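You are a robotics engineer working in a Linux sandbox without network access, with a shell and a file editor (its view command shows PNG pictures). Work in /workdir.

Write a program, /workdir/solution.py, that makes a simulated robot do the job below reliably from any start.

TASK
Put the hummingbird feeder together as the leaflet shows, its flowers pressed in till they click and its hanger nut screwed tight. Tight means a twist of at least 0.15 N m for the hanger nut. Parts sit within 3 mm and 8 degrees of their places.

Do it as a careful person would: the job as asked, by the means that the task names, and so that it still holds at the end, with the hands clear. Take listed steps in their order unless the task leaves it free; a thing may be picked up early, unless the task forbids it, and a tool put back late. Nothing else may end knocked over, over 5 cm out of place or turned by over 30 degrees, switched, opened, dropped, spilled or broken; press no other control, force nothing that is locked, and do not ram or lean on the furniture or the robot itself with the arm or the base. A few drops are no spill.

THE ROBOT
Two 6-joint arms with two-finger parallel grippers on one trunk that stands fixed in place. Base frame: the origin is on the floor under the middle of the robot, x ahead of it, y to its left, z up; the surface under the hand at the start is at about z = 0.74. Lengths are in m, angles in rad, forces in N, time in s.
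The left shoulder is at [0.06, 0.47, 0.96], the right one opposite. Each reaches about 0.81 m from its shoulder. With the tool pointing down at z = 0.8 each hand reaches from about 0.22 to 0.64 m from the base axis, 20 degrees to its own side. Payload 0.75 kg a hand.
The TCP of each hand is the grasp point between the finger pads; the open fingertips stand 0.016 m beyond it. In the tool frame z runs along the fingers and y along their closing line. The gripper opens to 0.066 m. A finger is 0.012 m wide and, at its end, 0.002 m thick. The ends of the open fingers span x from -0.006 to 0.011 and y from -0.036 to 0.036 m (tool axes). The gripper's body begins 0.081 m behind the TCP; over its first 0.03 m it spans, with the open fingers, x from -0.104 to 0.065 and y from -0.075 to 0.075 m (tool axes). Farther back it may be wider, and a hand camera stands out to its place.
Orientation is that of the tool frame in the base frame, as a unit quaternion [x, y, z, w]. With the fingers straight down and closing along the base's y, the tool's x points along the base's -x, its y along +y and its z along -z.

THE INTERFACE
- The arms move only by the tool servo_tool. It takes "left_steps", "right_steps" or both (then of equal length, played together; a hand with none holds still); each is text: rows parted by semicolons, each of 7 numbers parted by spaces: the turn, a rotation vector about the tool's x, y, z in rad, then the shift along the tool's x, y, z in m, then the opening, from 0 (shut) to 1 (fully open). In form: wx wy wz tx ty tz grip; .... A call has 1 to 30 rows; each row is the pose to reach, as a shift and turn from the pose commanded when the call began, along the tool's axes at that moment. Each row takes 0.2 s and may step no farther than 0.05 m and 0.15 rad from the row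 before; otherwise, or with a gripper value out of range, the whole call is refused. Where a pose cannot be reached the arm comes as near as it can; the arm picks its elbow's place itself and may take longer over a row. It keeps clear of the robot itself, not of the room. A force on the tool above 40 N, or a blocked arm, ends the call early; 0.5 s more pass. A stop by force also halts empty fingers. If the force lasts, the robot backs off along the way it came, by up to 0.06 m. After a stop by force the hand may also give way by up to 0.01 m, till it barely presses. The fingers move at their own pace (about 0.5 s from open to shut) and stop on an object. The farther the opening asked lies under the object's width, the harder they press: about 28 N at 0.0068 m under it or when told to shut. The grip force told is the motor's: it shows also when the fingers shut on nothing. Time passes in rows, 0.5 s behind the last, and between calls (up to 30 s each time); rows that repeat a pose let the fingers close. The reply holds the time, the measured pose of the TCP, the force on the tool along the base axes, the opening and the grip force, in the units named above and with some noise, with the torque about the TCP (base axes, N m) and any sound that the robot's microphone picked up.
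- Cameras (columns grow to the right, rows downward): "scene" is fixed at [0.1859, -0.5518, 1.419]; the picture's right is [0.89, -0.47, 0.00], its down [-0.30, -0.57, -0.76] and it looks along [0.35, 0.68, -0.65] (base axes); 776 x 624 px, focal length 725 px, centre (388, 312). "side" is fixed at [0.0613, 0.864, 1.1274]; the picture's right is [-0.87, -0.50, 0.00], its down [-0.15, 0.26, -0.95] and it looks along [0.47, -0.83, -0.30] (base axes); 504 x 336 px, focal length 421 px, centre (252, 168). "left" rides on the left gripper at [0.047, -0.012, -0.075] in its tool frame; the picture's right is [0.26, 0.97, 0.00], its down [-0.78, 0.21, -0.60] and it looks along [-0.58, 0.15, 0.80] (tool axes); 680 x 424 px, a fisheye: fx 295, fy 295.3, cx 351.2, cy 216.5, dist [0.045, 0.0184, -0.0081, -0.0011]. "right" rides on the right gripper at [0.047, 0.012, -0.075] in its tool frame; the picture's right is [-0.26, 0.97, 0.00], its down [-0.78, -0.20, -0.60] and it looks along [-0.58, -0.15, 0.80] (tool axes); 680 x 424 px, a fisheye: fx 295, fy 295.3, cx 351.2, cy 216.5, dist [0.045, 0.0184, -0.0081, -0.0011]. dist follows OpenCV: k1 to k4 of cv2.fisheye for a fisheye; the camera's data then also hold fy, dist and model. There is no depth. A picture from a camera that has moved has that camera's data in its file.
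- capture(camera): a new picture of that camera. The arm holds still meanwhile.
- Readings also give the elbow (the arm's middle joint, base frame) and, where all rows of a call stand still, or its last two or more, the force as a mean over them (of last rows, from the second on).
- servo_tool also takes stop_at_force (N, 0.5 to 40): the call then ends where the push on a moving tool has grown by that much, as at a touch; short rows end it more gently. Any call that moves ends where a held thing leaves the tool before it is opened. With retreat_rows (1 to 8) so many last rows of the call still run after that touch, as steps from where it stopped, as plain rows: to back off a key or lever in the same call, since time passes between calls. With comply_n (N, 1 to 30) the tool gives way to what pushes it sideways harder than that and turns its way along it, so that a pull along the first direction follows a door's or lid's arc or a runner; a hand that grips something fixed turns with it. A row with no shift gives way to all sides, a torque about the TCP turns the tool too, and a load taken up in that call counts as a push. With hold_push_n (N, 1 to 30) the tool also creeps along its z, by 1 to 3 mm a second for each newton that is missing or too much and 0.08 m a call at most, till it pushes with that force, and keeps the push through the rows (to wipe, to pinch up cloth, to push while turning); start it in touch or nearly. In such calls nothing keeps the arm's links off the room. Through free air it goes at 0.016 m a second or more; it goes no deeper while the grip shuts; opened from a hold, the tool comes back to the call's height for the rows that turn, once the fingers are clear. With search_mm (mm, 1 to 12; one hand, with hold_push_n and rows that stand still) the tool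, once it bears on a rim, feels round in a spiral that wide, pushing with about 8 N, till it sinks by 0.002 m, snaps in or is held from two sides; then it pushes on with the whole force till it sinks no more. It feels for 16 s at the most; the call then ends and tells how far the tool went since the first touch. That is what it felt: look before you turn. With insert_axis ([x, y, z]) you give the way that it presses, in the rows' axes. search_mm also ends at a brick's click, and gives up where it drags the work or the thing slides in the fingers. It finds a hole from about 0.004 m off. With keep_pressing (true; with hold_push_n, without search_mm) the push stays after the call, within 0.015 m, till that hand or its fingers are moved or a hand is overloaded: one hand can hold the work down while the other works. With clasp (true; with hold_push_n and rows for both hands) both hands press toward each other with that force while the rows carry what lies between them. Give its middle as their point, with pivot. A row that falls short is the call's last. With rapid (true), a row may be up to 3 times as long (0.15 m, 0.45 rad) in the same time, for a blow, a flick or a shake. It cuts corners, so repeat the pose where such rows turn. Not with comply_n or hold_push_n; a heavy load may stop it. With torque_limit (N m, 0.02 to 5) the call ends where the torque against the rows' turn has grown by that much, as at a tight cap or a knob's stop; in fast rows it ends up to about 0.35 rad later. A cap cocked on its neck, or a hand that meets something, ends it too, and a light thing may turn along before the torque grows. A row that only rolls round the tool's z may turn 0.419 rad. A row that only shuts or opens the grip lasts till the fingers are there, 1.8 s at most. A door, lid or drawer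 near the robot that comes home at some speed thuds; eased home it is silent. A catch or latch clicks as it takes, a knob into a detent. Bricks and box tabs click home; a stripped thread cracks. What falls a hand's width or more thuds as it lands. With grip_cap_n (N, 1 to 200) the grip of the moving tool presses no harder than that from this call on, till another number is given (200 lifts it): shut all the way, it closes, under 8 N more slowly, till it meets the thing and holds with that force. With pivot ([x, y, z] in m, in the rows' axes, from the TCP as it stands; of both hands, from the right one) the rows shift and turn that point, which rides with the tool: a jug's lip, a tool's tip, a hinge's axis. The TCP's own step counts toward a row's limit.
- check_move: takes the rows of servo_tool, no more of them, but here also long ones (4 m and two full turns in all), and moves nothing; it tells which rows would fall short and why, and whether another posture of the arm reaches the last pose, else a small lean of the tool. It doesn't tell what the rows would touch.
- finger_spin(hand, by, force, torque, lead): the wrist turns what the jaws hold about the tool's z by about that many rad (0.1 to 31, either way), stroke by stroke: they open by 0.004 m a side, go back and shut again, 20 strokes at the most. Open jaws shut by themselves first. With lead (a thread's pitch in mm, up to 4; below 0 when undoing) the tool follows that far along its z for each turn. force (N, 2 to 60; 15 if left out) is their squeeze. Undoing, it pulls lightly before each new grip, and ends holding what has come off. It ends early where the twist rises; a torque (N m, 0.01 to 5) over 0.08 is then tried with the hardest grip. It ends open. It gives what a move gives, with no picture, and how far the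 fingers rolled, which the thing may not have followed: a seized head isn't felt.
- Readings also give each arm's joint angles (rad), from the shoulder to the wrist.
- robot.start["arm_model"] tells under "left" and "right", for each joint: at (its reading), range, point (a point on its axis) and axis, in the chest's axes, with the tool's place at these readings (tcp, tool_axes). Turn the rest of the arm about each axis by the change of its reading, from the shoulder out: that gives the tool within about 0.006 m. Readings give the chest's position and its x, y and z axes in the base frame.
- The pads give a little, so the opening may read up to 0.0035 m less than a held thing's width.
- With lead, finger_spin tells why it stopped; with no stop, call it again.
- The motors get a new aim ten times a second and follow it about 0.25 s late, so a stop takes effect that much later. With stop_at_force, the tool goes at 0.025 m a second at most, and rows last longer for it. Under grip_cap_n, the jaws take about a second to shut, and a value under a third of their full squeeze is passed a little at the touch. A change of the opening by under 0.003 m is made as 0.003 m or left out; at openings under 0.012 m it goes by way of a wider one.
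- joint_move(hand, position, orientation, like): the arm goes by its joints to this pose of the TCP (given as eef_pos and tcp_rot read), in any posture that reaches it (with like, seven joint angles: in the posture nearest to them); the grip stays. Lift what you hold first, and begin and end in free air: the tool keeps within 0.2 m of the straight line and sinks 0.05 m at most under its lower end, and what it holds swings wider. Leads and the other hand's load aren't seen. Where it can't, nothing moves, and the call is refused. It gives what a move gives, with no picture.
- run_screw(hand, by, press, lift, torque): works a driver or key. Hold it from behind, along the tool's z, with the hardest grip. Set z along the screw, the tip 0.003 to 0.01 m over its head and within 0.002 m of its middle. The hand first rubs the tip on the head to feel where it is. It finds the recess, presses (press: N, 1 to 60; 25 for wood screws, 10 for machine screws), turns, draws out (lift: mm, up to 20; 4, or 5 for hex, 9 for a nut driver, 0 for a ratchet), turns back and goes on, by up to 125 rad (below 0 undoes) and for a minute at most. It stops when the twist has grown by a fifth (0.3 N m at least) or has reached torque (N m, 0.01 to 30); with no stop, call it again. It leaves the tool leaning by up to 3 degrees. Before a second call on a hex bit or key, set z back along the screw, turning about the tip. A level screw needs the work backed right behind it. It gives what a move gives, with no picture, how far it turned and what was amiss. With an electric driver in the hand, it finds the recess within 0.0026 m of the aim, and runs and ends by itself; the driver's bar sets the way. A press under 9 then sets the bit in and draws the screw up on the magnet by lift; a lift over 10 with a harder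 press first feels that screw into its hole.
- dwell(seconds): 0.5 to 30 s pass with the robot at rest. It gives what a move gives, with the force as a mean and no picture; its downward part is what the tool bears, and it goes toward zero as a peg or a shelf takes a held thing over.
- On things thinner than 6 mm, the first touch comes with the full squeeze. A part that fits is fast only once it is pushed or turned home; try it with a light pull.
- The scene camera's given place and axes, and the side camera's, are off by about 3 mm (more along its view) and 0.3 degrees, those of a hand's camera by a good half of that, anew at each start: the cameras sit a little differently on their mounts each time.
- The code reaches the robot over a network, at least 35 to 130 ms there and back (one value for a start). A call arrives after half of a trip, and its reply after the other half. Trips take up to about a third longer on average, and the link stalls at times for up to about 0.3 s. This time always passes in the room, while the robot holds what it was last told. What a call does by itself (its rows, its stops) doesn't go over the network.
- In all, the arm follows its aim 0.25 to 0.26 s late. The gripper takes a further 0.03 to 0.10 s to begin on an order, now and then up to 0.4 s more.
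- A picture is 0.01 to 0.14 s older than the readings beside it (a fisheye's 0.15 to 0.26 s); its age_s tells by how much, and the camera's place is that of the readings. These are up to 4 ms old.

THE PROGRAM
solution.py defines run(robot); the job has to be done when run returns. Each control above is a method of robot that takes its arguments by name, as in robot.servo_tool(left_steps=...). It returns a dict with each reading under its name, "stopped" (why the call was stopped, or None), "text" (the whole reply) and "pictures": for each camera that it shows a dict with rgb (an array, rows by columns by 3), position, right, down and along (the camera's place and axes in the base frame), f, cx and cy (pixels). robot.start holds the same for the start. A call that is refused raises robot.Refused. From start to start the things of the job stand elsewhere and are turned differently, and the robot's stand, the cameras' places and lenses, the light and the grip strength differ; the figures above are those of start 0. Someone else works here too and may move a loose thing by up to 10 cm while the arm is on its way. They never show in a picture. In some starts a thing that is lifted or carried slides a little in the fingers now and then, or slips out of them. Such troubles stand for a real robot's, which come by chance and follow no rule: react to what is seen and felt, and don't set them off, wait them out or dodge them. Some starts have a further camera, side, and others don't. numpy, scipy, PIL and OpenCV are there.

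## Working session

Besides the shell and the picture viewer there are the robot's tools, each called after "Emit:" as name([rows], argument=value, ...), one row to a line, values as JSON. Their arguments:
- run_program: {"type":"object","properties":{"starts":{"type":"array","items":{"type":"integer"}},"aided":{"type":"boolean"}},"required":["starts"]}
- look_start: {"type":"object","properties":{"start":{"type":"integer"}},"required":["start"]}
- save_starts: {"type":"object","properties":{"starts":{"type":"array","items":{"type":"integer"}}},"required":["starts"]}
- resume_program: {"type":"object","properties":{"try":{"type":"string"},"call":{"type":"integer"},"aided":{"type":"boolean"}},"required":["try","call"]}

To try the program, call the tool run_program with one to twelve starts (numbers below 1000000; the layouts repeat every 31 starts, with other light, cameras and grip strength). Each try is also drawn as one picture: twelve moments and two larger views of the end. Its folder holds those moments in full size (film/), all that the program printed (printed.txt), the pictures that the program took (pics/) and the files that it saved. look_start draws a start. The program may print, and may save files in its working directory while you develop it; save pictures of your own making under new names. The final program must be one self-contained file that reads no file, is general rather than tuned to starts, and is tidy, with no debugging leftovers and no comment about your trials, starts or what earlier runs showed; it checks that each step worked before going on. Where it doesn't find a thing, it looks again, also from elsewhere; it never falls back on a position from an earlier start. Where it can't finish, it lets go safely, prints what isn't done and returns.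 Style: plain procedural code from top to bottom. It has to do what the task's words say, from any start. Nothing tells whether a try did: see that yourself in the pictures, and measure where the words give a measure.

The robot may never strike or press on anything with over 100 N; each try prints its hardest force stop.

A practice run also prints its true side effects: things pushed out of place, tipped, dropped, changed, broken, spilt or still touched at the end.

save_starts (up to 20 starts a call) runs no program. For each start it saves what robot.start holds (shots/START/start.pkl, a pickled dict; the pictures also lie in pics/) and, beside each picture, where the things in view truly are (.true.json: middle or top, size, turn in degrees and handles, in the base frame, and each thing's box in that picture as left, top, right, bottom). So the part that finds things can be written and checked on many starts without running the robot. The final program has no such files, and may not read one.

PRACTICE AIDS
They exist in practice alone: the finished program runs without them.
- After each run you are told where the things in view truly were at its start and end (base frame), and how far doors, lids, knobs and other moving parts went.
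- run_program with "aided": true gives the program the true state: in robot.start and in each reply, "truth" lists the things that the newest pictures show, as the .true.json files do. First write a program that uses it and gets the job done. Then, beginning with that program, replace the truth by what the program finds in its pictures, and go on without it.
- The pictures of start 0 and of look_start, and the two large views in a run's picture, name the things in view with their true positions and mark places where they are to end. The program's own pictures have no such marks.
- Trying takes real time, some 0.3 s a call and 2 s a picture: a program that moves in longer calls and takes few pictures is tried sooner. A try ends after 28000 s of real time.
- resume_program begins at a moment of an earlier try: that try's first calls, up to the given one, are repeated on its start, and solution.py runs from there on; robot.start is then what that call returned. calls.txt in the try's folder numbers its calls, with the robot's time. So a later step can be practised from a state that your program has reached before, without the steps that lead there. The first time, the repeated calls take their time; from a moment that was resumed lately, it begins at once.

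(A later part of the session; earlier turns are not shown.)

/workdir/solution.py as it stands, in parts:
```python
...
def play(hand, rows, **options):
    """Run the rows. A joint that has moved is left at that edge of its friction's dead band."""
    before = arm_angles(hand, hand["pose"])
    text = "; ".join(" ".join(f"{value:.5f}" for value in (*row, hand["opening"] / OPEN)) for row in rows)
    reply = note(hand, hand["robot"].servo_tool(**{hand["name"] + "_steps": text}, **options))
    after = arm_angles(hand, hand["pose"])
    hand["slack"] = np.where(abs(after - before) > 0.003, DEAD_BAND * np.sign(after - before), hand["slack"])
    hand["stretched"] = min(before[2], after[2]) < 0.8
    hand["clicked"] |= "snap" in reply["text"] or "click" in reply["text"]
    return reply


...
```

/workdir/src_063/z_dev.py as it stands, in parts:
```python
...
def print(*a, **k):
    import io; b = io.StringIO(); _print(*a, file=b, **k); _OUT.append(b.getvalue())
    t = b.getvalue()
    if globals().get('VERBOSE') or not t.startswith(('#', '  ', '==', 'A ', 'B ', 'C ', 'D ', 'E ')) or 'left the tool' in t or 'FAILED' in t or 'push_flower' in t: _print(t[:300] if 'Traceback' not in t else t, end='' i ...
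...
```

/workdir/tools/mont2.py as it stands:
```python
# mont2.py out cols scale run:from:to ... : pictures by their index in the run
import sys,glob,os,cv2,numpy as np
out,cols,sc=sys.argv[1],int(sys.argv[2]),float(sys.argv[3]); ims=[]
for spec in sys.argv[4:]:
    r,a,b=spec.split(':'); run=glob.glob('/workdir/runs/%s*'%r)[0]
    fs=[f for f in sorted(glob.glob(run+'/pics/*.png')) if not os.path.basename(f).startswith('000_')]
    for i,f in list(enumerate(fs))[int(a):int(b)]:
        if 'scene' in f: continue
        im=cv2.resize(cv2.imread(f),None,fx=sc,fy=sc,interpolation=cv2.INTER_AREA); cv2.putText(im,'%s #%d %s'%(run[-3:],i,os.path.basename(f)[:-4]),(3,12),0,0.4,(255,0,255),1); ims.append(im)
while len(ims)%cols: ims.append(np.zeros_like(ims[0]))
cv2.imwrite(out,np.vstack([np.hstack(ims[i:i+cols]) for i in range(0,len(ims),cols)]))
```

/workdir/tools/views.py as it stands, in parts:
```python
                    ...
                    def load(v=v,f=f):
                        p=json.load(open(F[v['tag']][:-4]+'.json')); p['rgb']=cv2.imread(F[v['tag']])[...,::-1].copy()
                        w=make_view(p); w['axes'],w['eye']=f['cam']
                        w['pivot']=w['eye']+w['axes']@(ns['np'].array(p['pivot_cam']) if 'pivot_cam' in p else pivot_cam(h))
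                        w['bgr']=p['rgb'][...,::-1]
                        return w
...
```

Emit:
run_program(starts=[168,169,170,171,172,173,174,175,176,177,178,179])

```text
start 168: the program ran to its end; ended at 869 s after 563 calls; force stops 0; side effects: none; picture: runs/063_start168/film.png
truly, at the start (base frame, m): feeder dish middle [0.465, 0.088, 0.789], turned -92.0 degrees; feeder cover middle [0.407, 0.378, 0.755], turned -123.0 degrees; ant moat cup middle [0.519, -0.12, 0.754], turned -73.0 degrees; flower port middle [0.359, -0.108, 0.761], turned -70.0 degrees; flower port middle [0.375, -0.152, 0.761], turned -70.0 degrees; flower port middle [0.39, -0.196, 0.761], turned -70.0 degrees; flower port middle [0.406, -0.24, 0.761], turned -70.0 degrees; flower port middle [0.422, -0.285, 0.761], turned -70.0 degrees; hanger nut middle [0.577, -0.228, 0.766], turned -108.0 degrees; flower holder middle [0.39, -0.196, 0.749], turned -70.0 degrees
truly, at the end (base frame, m): feeder dish middle [0.304, 0.063, 0.789], turned -101.0 degrees; feeder cover middle [0.304, 0.062, 0.782], turned -158.0 degrees; ant moat cup middle [0.303, 0.063, 0.811], turned -50.0 degrees; flower port middle [0.345, 0.097, 0.784], turned -14.0 degrees; flower port middle [0.284, 0.113, 0.784], turned -12.0 degrees; flower port middle [0.349, 0.033, 0.784], turned -13.0 degrees; flower port middle [0.25, 0.059, 0.784], turned -15.0 degrees; flower port middle [0.29, 0.01, 0.784], turned -15.0 degrees; hanger nut middle [0.304, 0.063, 0.852], turned -135.0 degrees; flower holder middle [0.387, -0.2, 0.749], turned -70.0 degrees
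The feeder is put together.

start 169: the program ran to its end; ended at 817 s after 567 calls; force stops 0; side effects: none; picture: runs/063_start169/film.png
truly, at the start (base frame, m): feeder dish middle [0.529, 0.108, 0.789], turned -106.0 degrees; feeder cover middle [0.457, 0.357, 0.755], turned -102.0 degrees; ant moat cup middle [0.543, -0.115, 0.754], turned -75.0 degrees; flower port middle [0.433, -0.088, 0.761], turned -84.0 degrees; flower port middle [0.437, -0.135, 0.761], turned -84.0 degrees; flower port middle [0.442, -0.182, 0.761], turned -84.0 degrees; flower port middle [0.447, -0.228, 0.761], turned -84.0 degrees; flower port middle [0.452, -0.275, 0.761], turned -84.0 degrees; hanger nut middle [0.554, -0.236, 0.766], turned -87.0 degrees; flower holder middle [0.442, -0.182, 0.749], turned -84.0 degrees
truly, at the end (base frame, m): feeder dish middle [0.308, -0.015, 0.789], turned -125.0 degrees; feeder cover middle [0.308, -0.016, 0.782], turned -154.0 degrees; ant moat cup middle [0.308, -0.014, 0.811], turned -73.0 degrees; flower port middle [0.347, 0.021, 0.784], turned -80.0 degrees; flower port middle [0.285, 0.033, 0.784], turned -85.0 degrees; flower port middle [0.355, -0.041, 0.784], turned -84.0 degrees; flower port middle [0.254, -0.023, 0.784], turned -84.0 degrees; flower port middle [0.298, -0.069, 0.784], turned -77.0 degrees; hanger nut middle [0.308, -0.015, 0.852], turned -55.0 degrees; flower holder middle [0.439, -0.183, 0.749], turned -84.0 degrees
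The feeder is put together.

start 170: the program ran to its end; ended at 1035 s after 694 calls; force stops 0; side effects: hb hanger is still touched; hb flower does not stay where it was left; picture: runs/063_start170/film.png
truly, at the start (base frame, m): feeder dish middle [0.482, 0.112, 0.789], turned -119.0 degrees; feeder cover middle [0.518, 0.391, 0.755], turned -82.0 degrees; ant moat cup middle [0.579, -0.085, 0.754], turned -96.0 degrees; flower port middle [0.414, -0.089, 0.761], turned -71.0 degrees; flower port middle [0.43, -0.133, 0.761], turned -71.0 degrees; flower port middle [0.446, -0.177, 0.761], turned -71.0 degrees; flower port middle [0.461, -0.222, 0.761], turned -71.0 degrees; flower port middle [0.477, -0.266, 0.761], turned -71.0 degrees; hanger nut middle [0.582, -0.212, 0.766], turned -107.0 degrees; flower holder middle [0.446, -0.177, 0.749], turned -71.0 degrees
truly, at the end (base frame, m): feeder dish middle [0.261, 0.378, 0.934], turned -3.0 degrees; feeder cover middle [0.26, 0.377, 0.928], turned -17.0 degrees; ant moat cup middle [0.266, 0.385, 0.955], turned 35.0 degrees; flower port middle [0.208, 0.377, 0.943], turned 128.0 degrees; flower port middle [0.248, 0.328, 0.948], turned 132.0 degrees; flower port middle [0.24, 0.426, 0.92], turned 133.0 degrees; flower port middle [0.305, 0.347, 0.927], turned 130.0 degrees; flower port middle [0.3, 0.408, 0.91], turned 52.0 degrees; hanger nut middle [0.276, 0.396, 0.992], turned -14.0 degrees; flower holder middle [0.442, -0.182, 0.749], turned -70.0 degrees
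The feeder is put together.

start 171: the program ran to its end; ended at 856 s after 569 calls; force stops 0; side effects: none; picture: runs/063_start171/film.png
truly, at the start (base frame, m): feeder dish middle [0.455, 0.091, 0.789], turned -91.0 degrees; feeder cover middle [0.608, 0.368, 0.755], turned -109.0 degrees; ant moat cup middle [0.598, -0.096, 0.754], turned -78.0 degrees; flower port middle [0.481, -0.052, 0.761], turned -80.0 degrees; flower port middle [0.489, -0.098, 0.761], turned -80.0 degrees; flower port middle [0.497, -0.144, 0.761], turned -80.0 degrees; flower port middle [0.505, -0.191, 0.761], turned -80.0 degrees; flower port middle [0.513, -0.237, 0.761], turned -80.0 degrees; hanger nut middle [0.647, -0.201, 0.766], turned -69.0 degrees; flower holder middle [0.497, -0.144, 0.749], turned -80.0 degrees
truly, at the end (base frame, m): feeder dish middle [0.326, 0.011, 0.789], turned -107.0 degrees; feeder cover middle [0.326, 0.01, 0.782], turned -160.0 degrees; ant moat cup middle [0.326, 0.011, 0.811], turned -94.0 degrees; flower port middle [0.368, 0.043, 0.784], turned -89.0 degrees; flower port middle [0.307, 0.061, 0.784], turned -89.0 degrees; flower port middle [0.37, -0.02, 0.784], turned -90.0 degrees; flower port middle [0.272, 0.009, 0.784], turned -89.0 degrees; flower port middle [0.31, -0.041, 0.784], turned -90.0 degrees; hanger nut middle [0.326, 0.011, 0.852], turned -78.0 degrees; flower holder middle [0.495, -0.148, 0.749], turned -81.0 degrees
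The feeder is put together.

start 172: the program ran to its end; ended at 831 s after 558 calls; force stops 0; side effects: none; picture: runs/063_start172/film.png
truly, at the start (base frame, m): feeder dish middle [0.525, 0.084, 0.789], turned -69.0 degrees; feeder cover middle [0.579, 0.385, 0.755], turned -87.0 degrees; ant moat cup middle [0.59, -0.104, 0.754], turned -94.0 degrees; flower port middle [0.477, -0.084, 0.761], turned -108.0 degrees; flower port middle [0.463, -0.128, 0.761], turned -108.0 degrees; flower port middle [0.448, -0.173, 0.761], turned -108.0 degrees; flower port middle [0.434, -0.218, 0.761], turned -108.0 degrees; flower port middle [0.419, -0.262, 0.761], turned -108.0 degrees; hanger nut middle [0.547, -0.217, 0.766], turned -94.0 degrees; flower holder middle [0.448, -0.173, 0.749], turned -108.0 degrees; feeder leaflet middle [0.769, 0.022, 0.873], turned -88.0 degrees
truly, at the end (base frame, m): feeder dish middle [0.317, 0.006, 0.789], turned -76.0 degrees; feeder cover middle [0.317, 0.005, 0.782], turned -132.0 degrees; ant moat cup middle [0.317, 0.006, 0.811], turned -103.0 degrees; flower port middle [0.338, 0.055, 0.784], turned -59.0 degrees; flower port middle [0.37, 0.0, 0.784], turned -58.0 degrees; flower port middle [0.276, 0.041, 0.784], turned -60.0 degrees; flower port middle [0.328, -0.047, 0.784], turned -74.0 degrees; flower port middle [0.27, -0.022, 0.784], turned -60.0 degrees; hanger nut middle [0.317, 0.006, 0.852], turned -144.0 degrees; flower holder middle [0.444, -0.177, 0.749], turned -108.0 degrees
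The feeder is put together.

start 173: the program ran to its end; ended at 808 s after 554 calls; force stops 0; side effects: none; picture: runs/063_start173/film.png
truly, at the start (base frame, m): feeder dish middle [0.524, 0.061, 0.789], turned -78.0 degrees; feeder cover middle [0.464, 0.345, 0.755], turned -109.0 degrees; ant moat cup middle [0.581, -0.11, 0.754], turned -105.0 degrees; flower port middle [0.375, -0.024, 0.761], turned -88.0 degrees; flower port middle [0.377, -0.071, 0.761], turned -88.0 degrees; flower port middle [0.378, -0.118, 0.761], turned -88.0 degrees; flower port middle [0.379, -0.165, 0.761], turned -88.0 degrees; flower port middle [0.38, -0.212, 0.761], turned -88.0 degrees; hanger nut middle [0.561, -0.189, 0.766], turned -55.0 degrees; flower holder middle [0.378, -0.118, 0.749], turned -88.0 degrees
truly, at the end (base frame, m): feeder dish middle [0.299, 0.138, 0.789], turned -120.0 degrees; feeder cover middle [0.299, 0.139, 0.782], turned -172.0 degrees; ant moat cup middle [0.299, 0.139, 0.811], turned -80.0 degrees; flower port middle [0.347, 0.163, 0.784], turned -102.0 degrees; flower port middle [0.336, 0.101, 0.784], turned -99.0 degrees; flower port middle [0.291, 0.193, 0.784], turned -24.0 degrees; flower port middle [0.245, 0.148, 0.784], turned -28.0 degrees; flower port middle [0.274, 0.091, 0.784], turned -27.0 degrees; hanger nut middle [0.299, 0.138, 0.852], turned -21.0 degrees; flower holder middle [0.377, -0.116, 0.749], turned -88.0 degrees
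The feeder is put together.

start 174: the program ran to its end; ended at 842 s after 530 calls; force stops 0; side effects: none; picture: runs/063_start174/film.png
truly, at the start (base frame, m): feeder dish middle [0.532, 0.069, 0.789], turned -74.0 degrees; feeder cover middle [0.472, 0.297, 0.755], turned -83.0 degrees; ant moat cup middle [0.64, -0.123, 0.754], turned -72.0 degrees; flower port middle [0.423, -0.094, 0.761], turned -119.0 degrees; flower port middle [0.4, -0.135, 0.761], turned -119.0 degrees; flower port middle [0.378, -0.176, 0.761], turned -119.0 degrees; flower port middle [0.355, -0.217, 0.761], turned -119.0 degrees; flower port middle [0.332, -0.258, 0.761], turned -119.0 degrees; hanger nut middle [0.578, -0.203, 0.766], turned -83.0 degrees; flower holder middle [0.378, -0.176, 0.749], turned -119.0 degrees
truly, at the end (base frame, m): feeder dish middle [0.323, 0.04, 0.789], turned -68.0 degrees; feeder cover middle [0.323, 0.039, 0.782], turned -120.0 degrees; ant moat cup middle [0.323, 0.039, 0.811], turned -86.0 degrees; flower port middle [0.334, 0.092, 0.784], turned -52.0 degrees; flower port middle [0.376, 0.045, 0.784], turned -48.0 degrees; flower port middle [0.276, 0.066, 0.784], turned -48.0 degrees; flower port middle [0.344, -0.01, 0.784], turned -119.0 degrees; flower port middle [0.282, 0.003, 0.784], turned -119.0 degrees; hanger nut middle [0.323, 0.04, 0.852], turned -137.0 degrees; flower holder middle [0.373, -0.182, 0.749], turned -119.0 degrees
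The feeder is put together.

start 175: the program ran to its end; ended at 753 s after 497 calls; force stops 0; side effects: none; picture: runs/063_start175/film.png
truly, at the start (base frame, m): feeder dish middle [0.459, 0.119, 0.789], turned -72.0 degrees; feeder cover middle [0.475, 0.349, 0.755], turned -92.0 degrees; ant moat cup middle [0.531, -0.158, 0.754], turned -85.0 degrees; flower port middle [0.43, -0.035, 0.761], turned -86.0 degrees; flower port middle [0.434, -0.082, 0.761], turned -86.0 degrees; flower port middle [0.437, -0.128, 0.761], turned -86.0 degrees; flower port middle [0.441, -0.175, 0.761], turned -86.0 degrees; flower port middle [0.445, -0.222, 0.761], turned -86.0 degrees; hanger nut middle [0.623, -0.193, 0.766], turned -73.0 degrees; flower holder middle [0.437, -0.128, 0.749], turned -86.0 degrees
truly, at the end (base frame, m): feeder dish middle [0.322, 0.089, 0.789], turned -94.0 degrees; feeder cover middle [0.321, 0.089, 0.782], turned -139.0 degrees; ant moat cup middle [0.321, 0.089, 0.811], turned -56.0 degrees; flower port middle [0.349, 0.135, 0.784], turned -69.0 degrees; flower port middle [0.374, 0.077, 0.784], turned -137.0 degrees; flower port middle [0.285, 0.129, 0.784], turned -138.0 degrees; flower port middle [0.326, 0.035, 0.784], turned -69.0 degrees; flower port middle [0.271, 0.067, 0.784], turned -68.0 degrees; hanger nut middle [0.322, 0.089, 0.852], turned -124.0 degrees; flower holder middle [0.437, -0.128, 0.749], turned -86.0 degrees
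The feeder is put together.

start 176: the program ran to its end; ended at 478 s after 298 calls; force stops 0; side effects: none; picture: runs/063_start176/film.png
truly, at the start (base frame, m): feeder dish middle [0.479, 0.095, 0.789], turned -101.0 degrees; feeder cover middle [0.402, 0.327, 0.755], turned -83.0 degrees; ant moat cup middle [0.605, -0.048, 0.754], turned -101.0 degrees; flower port middle [0.467, -0.097, 0.761], turned -83.0 degrees; flower port middle [0.473, -0.144, 0.761], turned -83.0 degrees; flower port middle [0.479, -0.19, 0.761], turned -83.0 degrees; flower port middle [0.485, -0.237, 0.761], turned -83.0 degrees; flower port middle [0.491, -0.284, 0.761], turned -83.0 degrees; hanger nut middle [0.573, -0.23, 0.766], turned -56.0 degrees; flower holder middle [0.479, -0.19, 0.749], turned -83.0 degrees
truly, at the end (base frame, m): feeder dish middle [0.311, -0.01, 0.789], turned -122.0 degrees; feeder cover middle [0.31, -0.011, 0.782], turned -115.0 degrees; ant moat cup middle [0.691, -0.008, 0.754], turned -107.0 degrees; flower port middle [0.317, 0.043, 0.784], turned -43.0 degrees; flower port middle [0.363, 0.0, 0.784], turned -42.0 degrees; flower port middle [0.261, 0.012, 0.784], turned -45.0 degrees; flower port middle [0.336, -0.058, 0.784], turned -42.0 degrees; flower port middle [0.273, -0.05, 0.784], turned -42.0 degrees; hanger nut middle [0.573, -0.23, 0.766], turned -56.0 degrees; flower holder middle [0.472, -0.198, 0.749], turned -83.0 degrees
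Stopped: the cup was not found standing on the table. Not done: fitting the moat cup, setting the nut on the rod, tightening it.

start 177: the program ran to its end; ended at 770 s after 517 calls; force stops 0; side effects: none; picture: runs/063_start177/film.png
truly, at the start (base frame, m): feeder dish middle [0.469, 0.099, 0.789], turned -114.0 degrees; feeder cover middle [0.433, 0.367, 0.755], turned -110.0 degrees; ant moat cup middle [0.589, -0.129, 0.754], turned -99.0 degrees; flower port middle [0.505, -0.102, 0.761], turned -87.0 degrees; flower port middle [0.507, -0.149, 0.761], turned -87.0 degrees; flower port middle [0.51, -0.196, 0.761], turned -87.0 degrees; flower port middle [0.512, -0.243, 0.761], turned -87.0 degrees; flower port middle [0.514, -0.29, 0.761], turned -87.0 degrees; hanger nut middle [0.58, -0.247, 0.766], turned -93.0 degrees; flower holder middle [0.51, -0.196, 0.749], turned -87.0 degrees; feeder leaflet middle [0.739, 0.014, 0.873], turned -89.0 degrees
truly, at the end (base frame, m): feeder dish middle [0.318, -0.009, 0.789], turned -141.0 degrees; feeder cover middle [0.318, -0.009, 0.782], turned -157.0 degrees; ant moat cup middle [0.318, -0.01, 0.811], turned -103.0 degrees; flower port middle [0.359, 0.026, 0.784], turned -82.0 degrees; flower port middle [0.297, 0.04, 0.784], turned -85.0 degrees; flower port middle [0.365, -0.037, 0.784], turned -83.0 degrees; flower port middle [0.264, -0.014, 0.784], turned -85.0 degrees; flower port middle [0.306, -0.062, 0.784], turned -84.0 degrees; hanger nut middle [0.318, -0.009, 0.852], turned -157.0 degrees; flower holder middle [0.504, -0.197, 0.749], turned -87.0 degrees
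The feeder is put together.

start 178: the program ran to its end; ended at 824 s after 557 calls; force stops 0; side effects: none; picture: runs/063_start178/film.png
truly, at the start (base frame, m): feeder dish middle [0.452, 0.11, 0.789], turned -93.0 degrees; feeder cover middle [0.44, 0.371, 0.755], turned -96.0 degrees; ant moat cup middle [0.536, -0.071, 0.754], turned -117.0 degrees; flower port middle [0.37, -0.063, 0.761], turned -83.0 degrees; flower port middle [0.375, -0.11, 0.761], turned -83.0 degrees; flower port middle [0.381, -0.157, 0.761], turned -83.0 degrees; flower port middle [0.386, -0.203, 0.761], turned -83.0 degrees; flower port middle [0.392, -0.25, 0.761], turned -83.0 degrees; hanger nut middle [0.533, -0.247, 0.766], turned -75.0 degrees; flower holder middle [0.381, -0.157, 0.749], turned -83.0 degrees
truly, at the end (base frame, m): feeder dish middle [0.306, 0.094, 0.789], turned -121.0 degrees; feeder cover middle [0.306, 0.094, 0.782], turned -150.0 degrees; ant moat cup middle [0.306, 0.094, 0.811], turned -112.0 degrees; flower port middle [0.342, 0.134, 0.784], turned -79.0 degrees; flower port middle [0.355, 0.072, 0.784], turned -79.0 degrees; flower port middle [0.279, 0.14, 0.784], turned -149.0 degrees; flower port middle [0.3, 0.04, 0.784], turned -77.0 degrees; flower port middle [0.253, 0.082, 0.784], turned -78.0 degrees; hanger nut middle [0.306, 0.094, 0.852], turned -37.0 degrees; flower holder middle [0.376, -0.154, 0.749], turned -83.0 degrees
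The feeder is put together.

start 179: the program ran to its end; ended at 832 s after 560 calls; force stops 0; side effects: none; picture: runs/063_start179/film.png
truly, at the start (base frame, m): feeder dish middle [0.511, 0.11, 0.789], turned -95.0 degrees; feeder cover middle [0.537, 0.38, 0.755], turned -83.0 degrees; ant moat cup middle [0.528, -0.1, 0.754], turned -85.0 degrees; flower port middle [0.392, -0.039, 0.761], turned -74.0 degrees; flower port middle [0.406, -0.084, 0.761], turned -74.0 degrees; flower port middle [0.419, -0.129, 0.761], turned -74.0 degrees; flower port middle [0.432, -0.174, 0.761], turned -74.0 degrees; flower port middle [0.445, -0.219, 0.761], turned -74.0 degrees; hanger nut middle [0.54, -0.231, 0.766], turned -58.0 degrees; flower holder middle [0.419, -0.129, 0.749], turned -74.0 degrees
truly, at the end (base frame, m): feeder dish middle [0.312, 0.135, 0.789], turned -110.0 degrees; feeder cover middle [0.311, 0.135, 0.782], turned -136.0 degrees; ant moat cup middle [0.312, 0.135, 0.811], turned -42.0 degrees; flower port middle [0.336, 0.183, 0.784], turned -64.0 degrees; flower port middle [0.364, 0.126, 0.784], turned 4.0 degrees; flower port middle [0.273, 0.174, 0.784], turned -138.0 degrees; flower port middle [0.319, 0.082, 0.784], turned 8.0 degrees; flower port middle [0.263, 0.111, 0.784], turned 9.0 degrees; hanger nut middle [0.312, 0.135, 0.852], turned 5.0 degrees; flower holder middle [0.414, -0.128, 0.749], turned -75.0 degrees
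The feeder is put together.
```

```bash
cd /workdir; cmp solution.py final_063.py && echo same; for r in 170 176; do ls runs/063_start$r/pics/*.png | grep -v /000_ | wc -l; done; tail -45 runs/063_start170/calls.txt | tr '\n' ';' | sed 's/servo_tool/s/g'
```

```text
same
123
76
650 960.9 s s;651 962.5 s s;652 967.9 s s;653 969.7 s s;654 970.5 s s;655 972.4 s s;656 973.0 s capture;657 975.7 s s;658 976.3 s capture;659 977.5 s s;660 978.5 s s;661 979.5 s s;662 980.6 s s;663 981.6 s s;664 982.6 s s;665 983.8 s s;666 984.8 s s;667 985.8 s s;668 986.8 s s;669 987.8 s s;670 989.2 s s;671 990.9 s s;672 994.2 s s;673 996.1 s s;674 996.9 s s;675 998.7 s s;676 999.3 s capture;677 1002.1 s s;678 1002.7 s capture;679 1003.9 s s;680 1004.9 s s;681 1005.9 s s;682 1006.9 s s;683 1007.9 s s;684 1008.9 s s;685 1010.4 s s;686 1012.0 s s;687 1017.5 s s;688 1019.7 s s;689 1023.7 s s;690 1025.5 s s;691 1026.3 s s;692 1028.6 s s;693 1030.2 s s;694 1035.4 s s;
```

View /workdir/runs/063_start170/film.png

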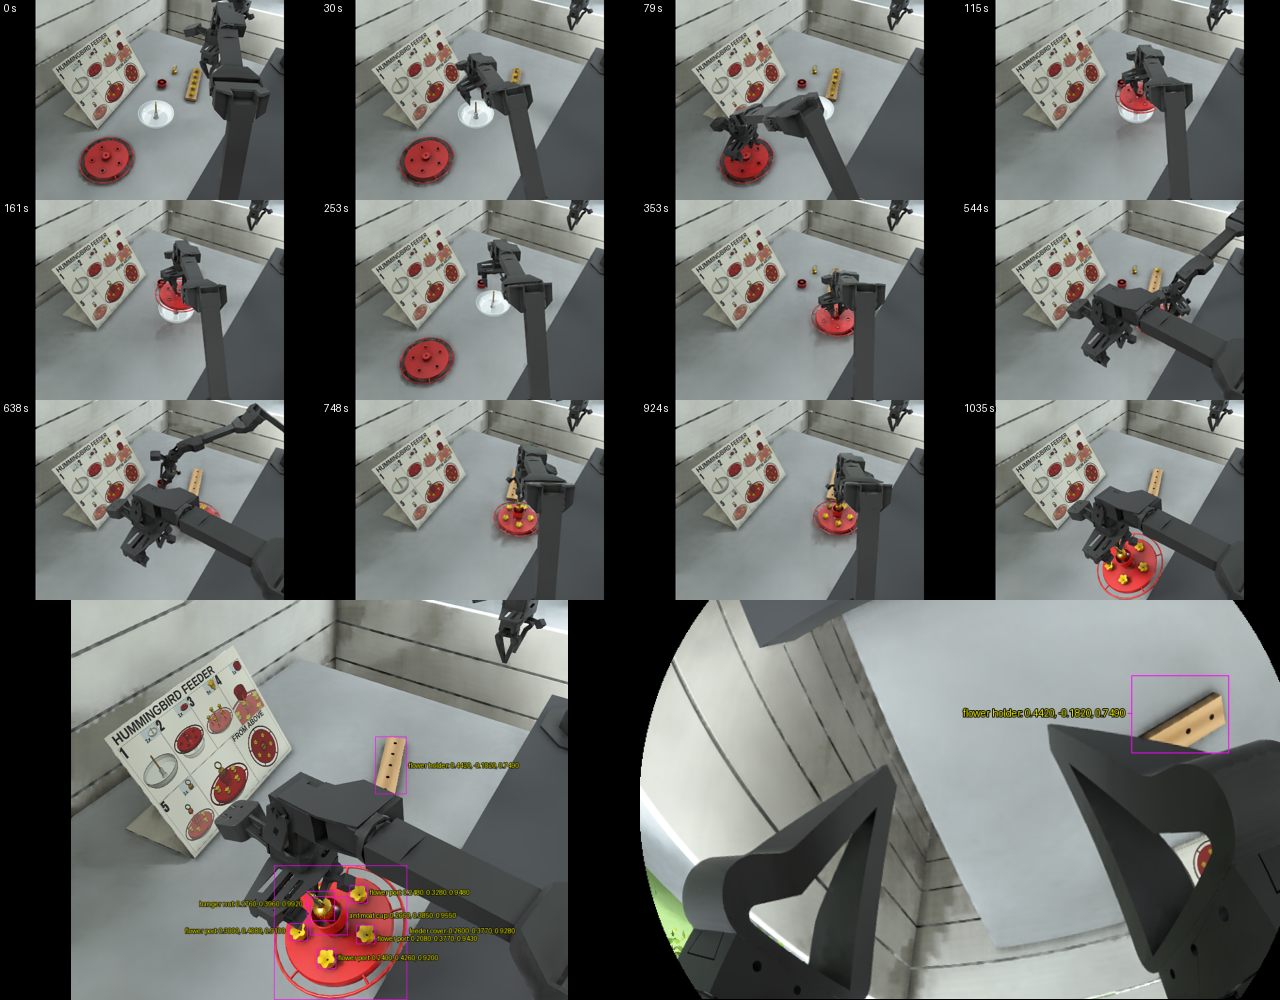

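View /workdir/runs/063_start176/film.png

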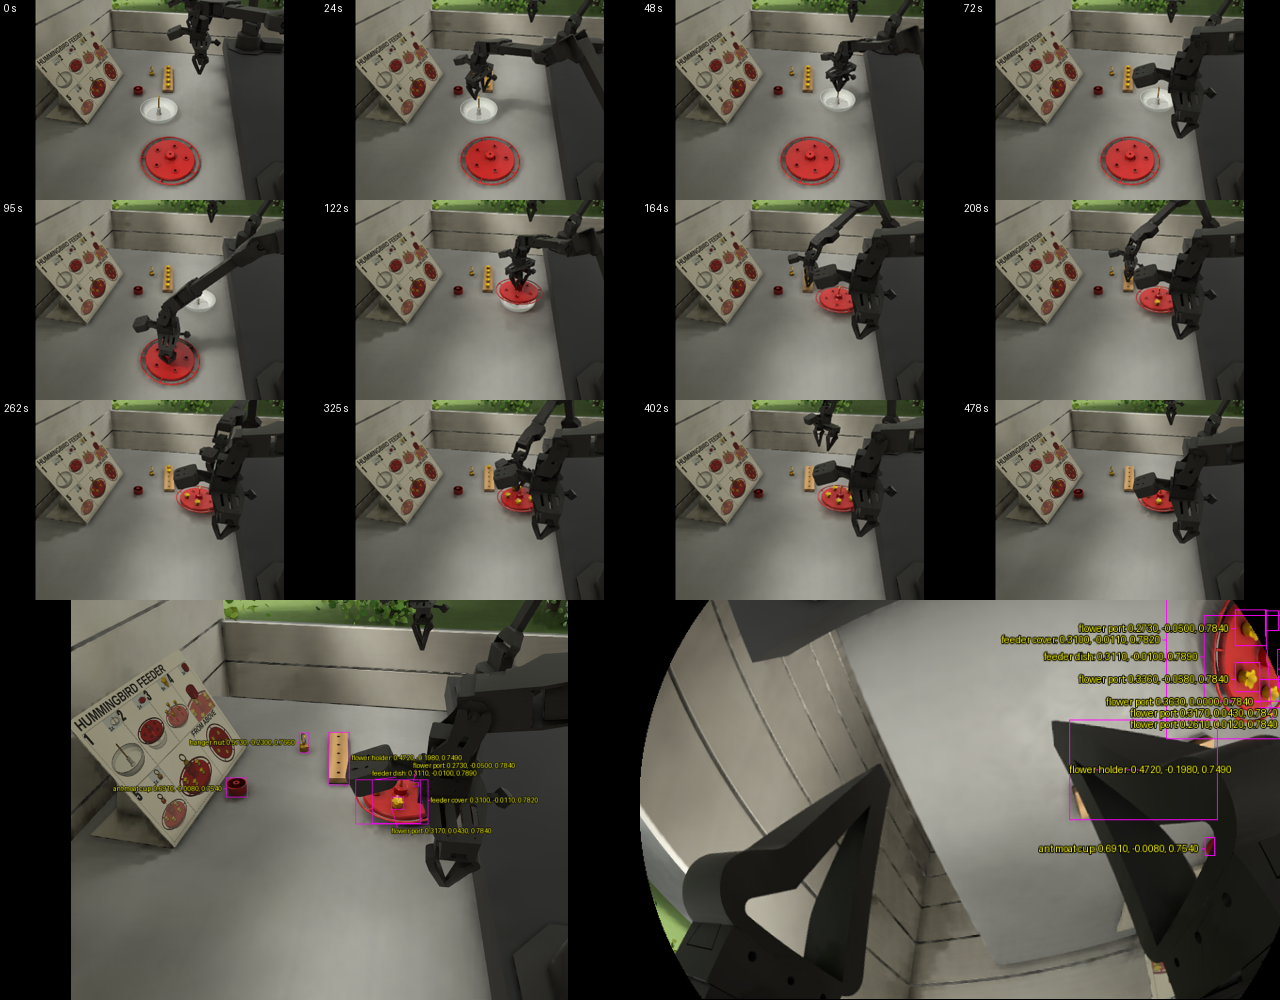

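```bash
cd /workdir; timeout 100 python3 tools/mont2.py view/m.png 3 0.62 063_start170:117:123 063_start176:53:59 </dev/null; grep -n "" runs/063_start176/calls.txt | sed -n 238,262p | cut -d: -f2 | tr '\n' ';' | sed 's/servo_tool/s/g'
```

```text
238 367.4 s s;239 368.1 s s;240 369.6 s s;241 371.2 s s;242 372.4 s s;243 373.8 s s;244 374.4 s capture;245 377.6 s s;246 378.2 s capture;247 380.0 s s;248 380.7 s capture;249 382.2 s s;250 383.2 s s;251 384.3 s s;252 384.9 s capture;253 386.5 s s;254 387.1 s capture;255 390.8 s s;256 394.4 s s;257 395.0 s capture;258 398.7 s s;259 401.9 s s;260 402.5 s capture;261 405.9 s s;262 409.1 s s;
```

View /workdir/view/m.png

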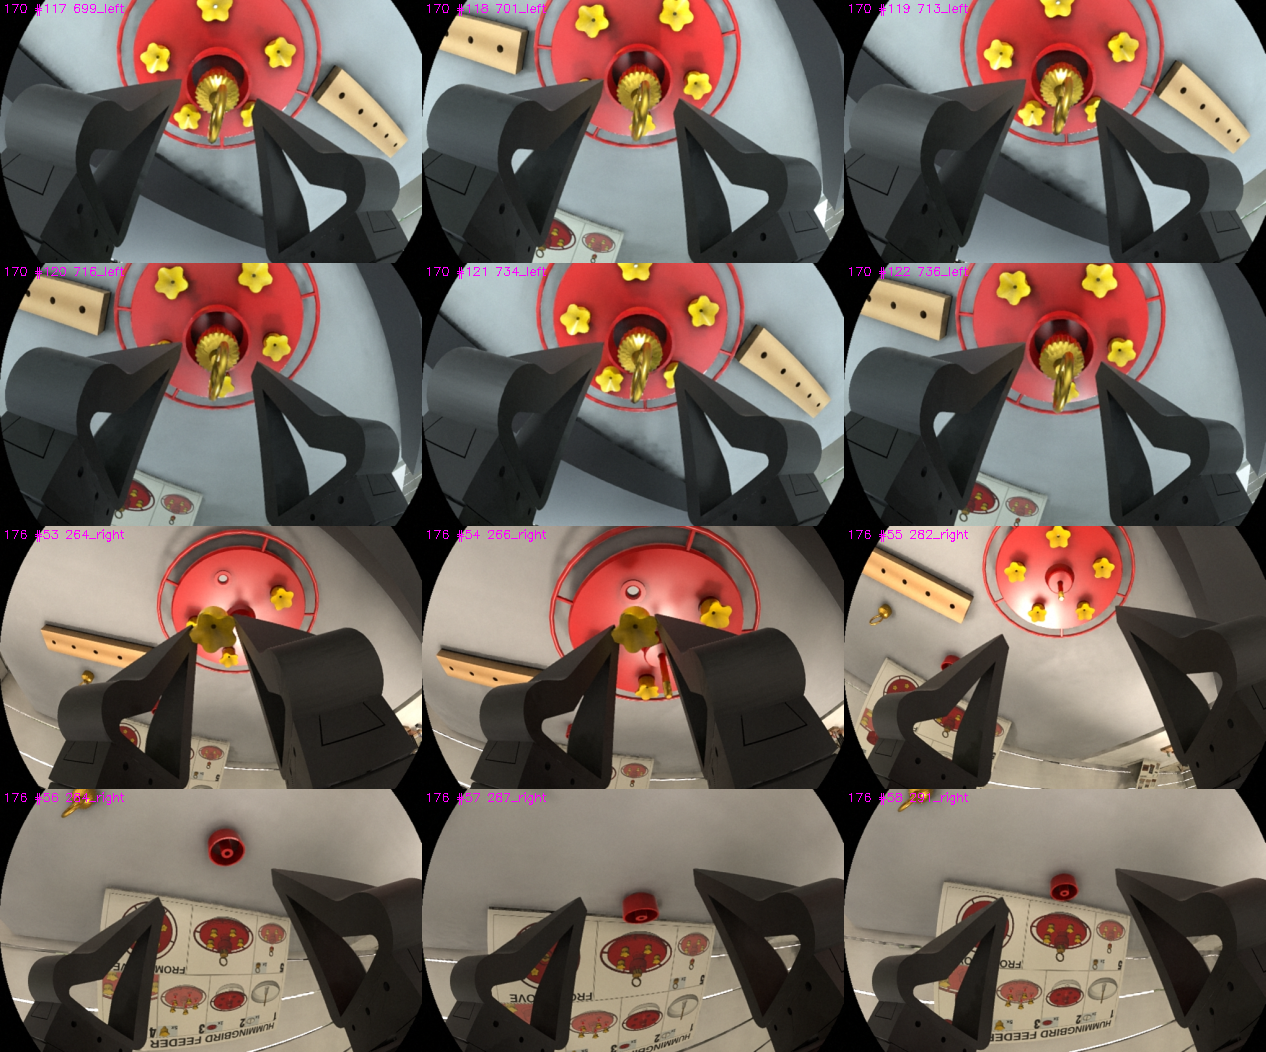

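```bash
cd /workdir; cat tools/jumps.py; cat > /tmp/last.py <<'E'
import pickle,glob,numpy as np
np.set_printoptions(precision=1,suppress=True,linewidth=200)
for run in sorted(glob.glob('/workdir/runs/05[068]_start*')+glob.glob('/workdir/runs/048_start*')):
    try: log=pickle.load(open(run+'/log.pkl','rb'))
    except Exception: continue
    idx=[i for i,(k,a,e) in enumerate(log) if a.get('torque_limit',0)>0.2]
    if not idx: continue
    i=idx[-1]; n='left' if 'left_steps' in log[i][1] else 'right'
    s=''
    for j in range(i-1,min(i+5,len(log))):
        e=log[j][2]
        if n+'_torque' not in e: continue
        s+=' | j7 %.2f T%.2f w%.1f g%.0f F%.0f,%.0f,%.0f'%(e[n+'_joint angles'][6],e[n+'_torque'][2],e[n+'_gripper_width']*1e3,e[n+'_gripper_force'],*e[n+'_contact_force'])
    print(run[-3:],n[0],s)
E
timeout 200 python3 /tmp/last.py </dev/null
```

```text
import pickle,sys,glob,numpy as np
np.set_printoptions(precision=1,suppress=True,linewidth=200)
for pat in sys.argv[1:]:
  for d in sorted(glob.glob('/workdir/runs/%s*'%pat)):
    try: L=pickle.load(open(d+'/log.pkl','rb'))
    except Exception: continue
    prev=None; n=0; out=''
    for i,(k,a,e) in enumerate(L):
        T=e.get('truth') or []; f=[t for t in T if t['name']=='feeder dish']; u=[t for t in T if t['name']=='hanger nut']
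        if not f or not u or u[0]['centre'][2]<.84 or k!='servo_tool': continue
        h='left' if 'left_steps' in a else 'right'; c=np.array(f[0]['centre']); last=np.array(a[h+'_steps'].split(';')[-1].split(),float)
        n+='torque_limit' in a
        if prev is not None and np.linalg.norm(c-prev)>.0035: out+=' | %d stroke %d %s %s grip%.2f w%.1f>%.1f %s'%(i,n,h[0],(c-prev)[:2]*1e3,last[6],w*1e3,e[h+'_gripper_width']*1e3,a.get('hold_push_n',''))
        prev=c; w=e[h+'_gripper_width']
    print(d[14:],n,out)
118 l  | j7 0.71 T-0.16 w0.0 g33 F1,-1,28 | j7 0.66 T-0.05 w0.0 g33 F3,-2,3 | j7 0.66 T-0.02 w0.0 g33 F3,-4,6 | j7 0.66 T-0.07 w0.0 g32 F0,-0,-1 | j7 0.66 T-0.11 w41.5 g0 F-3,3,-1 | j7 0.66 T0.06 w41.5 g0 F0,0,-4
119 l  | j7 -1.54 T-0.04 w0.0 g33 F2,-3,26 | j7 -1.62 T0.00 w0.0 g33 F-2,5,-1 | j7 -1.62 T-0.04 w0.0 g33 F3,-6,6 | j7 -1.62 T-0.01 w0.0 g34 F-3,5,-2 | j7 -1.62 T-0.10 w42.2 g0 F-3,6,1 | j7 -1.62 T-0.08 w42.2 g0 F-1,-1,-5
120 l  | j7 -1.28 T-0.08 w3.9 g22 F3,-4,27 | j7 -1.38 T-0.05 w4.1 g22 F-1,1,4 | j7 -1.38 T0.01 w4.1 g22 F3,-5,6 | j7 -1.38 T-0.01 w3.9 g22 F-3,4,2 | j7 -1.38 T0.01 w41.7 g0 F-1,2,-0 | j7 -1.38 T-0.12 w41.7 g0 F0,0,-4
123 l  | j7 -1.24 T-0.08 w3.4 g33 F2,-5,28 | j7 -1.31 T-0.08 w3.4 g33 F-0,2,3 | j7 -1.31 T0.02 w3.4 g33 F1,-2,4 | j7 -1.31 T-0.03 w3.4 g33 F-4,6,-1 | j7 -1.31 T-0.02 w42.2 g0 F-4,6,-1 | j7 -1.31 T0.06 w42.2 g0 F-0,-1,-5
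124 r  | j7 -0.95 T0.12 w3.4 g28 F0,4,26 | j7 -0.39 T-0.05 w3.4 g28 F-2,-3,-0 | j7 -0.39 T-0.07 w3.1 g27 F3,5,6 | j7 -0.39 T-0.03 w3.1 g28 F-1,-1,0 | j7 -0.40 T-0.06 w41.8 g0 F0,0,0 | j7 -0.40 T0.00 w41.8 g0 F-0,-1,-4
126 l  | j7 0.41 T0.03 w2.7 g33 F1,0,28 | j7 0.24 T0.08 w3.0 g33 F-0,1,2 | j7 0.24 T0.01 w3.0 g33 F2,-5,6 | j7 0.24 T0.03 w3.0 g32 F-1,2,-0 | j7 0.24 T0.00 w41.7 g0 F2,-3,0 | j7 0.24 T0.04 w41.7 g0 F-0,-1,-4
127 r  | j7 0.39 T-0.07 w0.0 g32 F2,4,26 | j7 0.56 T-0.03 w0.0 g33 F-2,-2,-0 | j7 0.56 T0.02 w0.0 g33 F2,4,7 | j7 0.56 T-0.04 w0.0 g32 F-2,-2,-0 | j7 0.56 T0.09 w42.0 g0 F-2,-6,0 | j7 0.56 T0.04 w42.0 g0 F-1,0,-4
128 l  | j7 -0.98 T-0.05 w3.2 g33 F-1,2,31 | j7 -1.24 T-0.03 w3.2 g33 F0,1,2 | j7 -1.24 T0.06 w3.2 g33 F0,-0,6 | j7 -1.24 T-0.01 w3.2 g33 F-2,1,2 | j7 -1.23 T-0.03 w42.4 g0 F-0,1,0 | j7 -1.22 T-0.05 w42.4 g0 F-0,1,-4
129 l  | j7 -0.92 T-0.09 w3.1 g33 F0,2,31 | j7 -1.07 T-0.09 w3.1 g33 F-0,1,1 | j7 -1.07 T0.02 w3.1 g33 F1,-2,7 | j7 -1.07 T-0.06 w3.1 g33 F-2,1,0 | j7 -1.07 T0.02 w42.1 g0 F-1,2,0 | j7 -1.07 T-0.03 w42.1 g0 F-1,-0,-5
130 r  | j7 1.48 T-0.08 w0.2 g24 F3,8,25 | j7 1.73 T-0.11 w0.2 g24 F1,4,-0 | j7 1.72 T-0.04 w0.2 g24 F3,5,4 | j7 1.72 T-0.07 w0.0 g24 F-2,-4,-2 | j7 1.72 T-0.01 w41.2 g0 F-0,-1,3 | j7 1.72 T-0.07 w41.6 g0 F-0,-1,-4
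131 l  | j7 -1.06 T-0.19 w3.2 g33 F-2,4,31 | j7 -1.26 T0.00 w3.4 g33 F-1,-0,2 | j7 -1.26 T0.07 w3.4 g33 F2,-3,8 | j7 -1.26 T-0.02 w3.4 g33 F1,-2,2 | j7 -1.26 T0.12 w42.2 g0 F2,-2,-0 | j7 -1.26 T-0.01 w42.2 g0 F-0,0,-4
132 l  | j7 -1.18 T-0.09 w0.0 g30 F3,-2,28 | j7 -1.37 T0.01 w0.1 g30 F-0,1,1 | j7 -1.37 T0.00 w0.0 g30 F4,-5,5 | j7 -1.37 T0.00 w0.0 g30 F0,1,-1 | j7 -1.37 T-0.01 w42.0 g0 F-0,0,0 | j7 -1.37 T-0.02 w42.0 g0 F2,-0,-5
133 r  | j7 0.54 T-0.11 w0.0 g32 F2,6,26 | j7 0.61 T-0.08 w0.0 g33 F-2,-2,-1 | j7 0.61 T0.04 w0.0 g32 F2,6,6 | j7 0.61 T-0.04 w0.0 g32 F-1,-2,1 | j7 0.61 T-0.02 w42.1 g0 F-3,-4,-0 | j7 0.61 T-0.03 w42.1 g0 F0,1,-4
134 l  | j7 -1.30 T-0.09 w3.4 g33 F2,-4,27 | j7 -1.39 T0.01 w3.4 g33 F-2,1,3 | j7 -1.39 T-0.02 w3.4 g33 F3,-6,5 | j7 -1.39 T-0.05 w3.4 g33 F-2,3,1 | j7 -1.39 T0.02 w42.4 g0 F0,1,-0 | j7 -1.39 T0.08 w42.4 g0 F-1,0,-4
135 l  | j7 -1.44 T-0.10 w0.0 g33 F2,-3,30 | j7 -1.63 T-0.18 w0.0 g33 F-1,1,1 | j7 -1.62 T-0.07 w0.0 g33 F3,-5,6 | j7 -1.62 T-0.09 w0.0 g32 F-1,3,-0 | j7 -1.62 T-0.07 w41.6 g0 F-0,2,0 | j7 -1.61 T-0.08 w41.6 g0 F1,-2,-4
136 l  | j7 -1.30 T-0.15 w3.8 g33 F5,-7,27 | j7 -1.42 T-0.06 w3.8 g33 F-2,3,5 | j7 -1.41 T-0.14 w3.5 g33 F1,-2,5 | j7 -1.41 T-0.10 w3.5 g33 F-3,6,2 | j7 -1.41 T0.02 w41.6 g0 F-2,3,1 | j7 -1.42 T-0.02 w41.6 g0 F-1,-0,-5
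137 l  | j7 -1.46 T-0.09 w0.0 g33 F3,-4,27 | j7 -1.55 T-0.14 w0.0 g32 F2,-2,1 | j7 -1.54 T-0.10 w0.0 g33 F4,-5,4 | j7 -1.54 T-0.11 w0.0 g33 F-1,1,-1 | j7 -1.54 T0.01 w42.2 g0 F-1,2,1 | j7 -1.54 T-0.09 w42.2 g0 F0,0,-4
138 l  | j7 -0.99 T-0.07 w0.0 g32 F2,-3,29 | j7 -1.25 T0.00 w0.2 g32 F3,-2,2 | j7 -1.25 T0.01 w0.0 g32 F2,-4,4 | j7 -1.25 T-0.06 w0.0 g31 F1,-2,0 | j7 -1.25 T0.05 w42.2 g0 F-0,1,-1 | j7 -1.25 T-0.02 w42.2 g0 F-1,0,-4
139 l  | j7 -1.19 T-0.19 w3.4 g33 F2,-3,28 | j7 -1.37 T0.03 w3.4 g34 F1,-2,4 | j7 -1.37 T-0.03 w3.4 g33 F3,-4,6 | j7 -1.37 T-0.05 w3.4 g33 F-3,2,2 | j7 -1.37 T-0.08 w42.4 g0 F2,-2,0 | j7 -1.37 T0.07 w42.4 g0 F-1,-0,-5
140 l  | j7 -0.09 T0.06 w3.2 g33 F2,-3,21 | j7 -0.24 T-0.01 w3.2 g33 F-1,2,0 | j7 -0.24 T-0.01 w3.2 g34 F3,-4,6 | j7 -0.24 T-0.06 w3.2 g33 F-1,4,-0 | j7 -0.24 T-0.05 w42.0 g0 F-0,2,-0 | j7 -0.24 T-0.07 w42.0 g0 F-0,-0,-4
141 l  | j7 -1.29 T0.00 w3.7 g33 F3,-8,25 | j7 -1.42 T-0.04 w3.7 g33 F-1,3,3 | j7 -1.42 T0.05 w3.3 g33 F2,-3,6 | j7 -1.42 T-0.05 w3.3 g33 F-4,6,2 | j7 -1.42 T0.04 w42.5 g0 F-2,2,0 | j7 -1.42 T0.08 w42.5 g0 F-1,0,-4
```

```bash
cd /workdir; ls runs/063_start170/film; timeout 60 python3 -c "
import cv2,glob,numpy as np
a=cv2.imread(sorted(glob.glob('runs/063_start170/film/*.png'))[-1]); print(a.shape)
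b=cv2.imread('runs/063_start170/film.png')[830:960,270:410]
fs=[f for f in sorted(glob.glob('runs/063_start170/pics/*.png')) if '/000_' not in f]
c=cv2.imread(fs[-1])
g=lambda x:np.uint8(255*(x/255.)**.55)
cv2.imwrite('view/m.png',np.hstack([cv2.resize(g(a[230:360,200:340]),(456,424),interpolation=cv2.INTER_CUBIC),g(c)]))
" </dev/null
```

```text
00_0s.png
01_30s.png
02_79s.png
03_115s.png
04_161s.png
05_253s.png
06_353s.png
07_544s.png
08_638s.png
09_748s.png
10_924s.png
11_1035s.png
(400, 640, 3)
```

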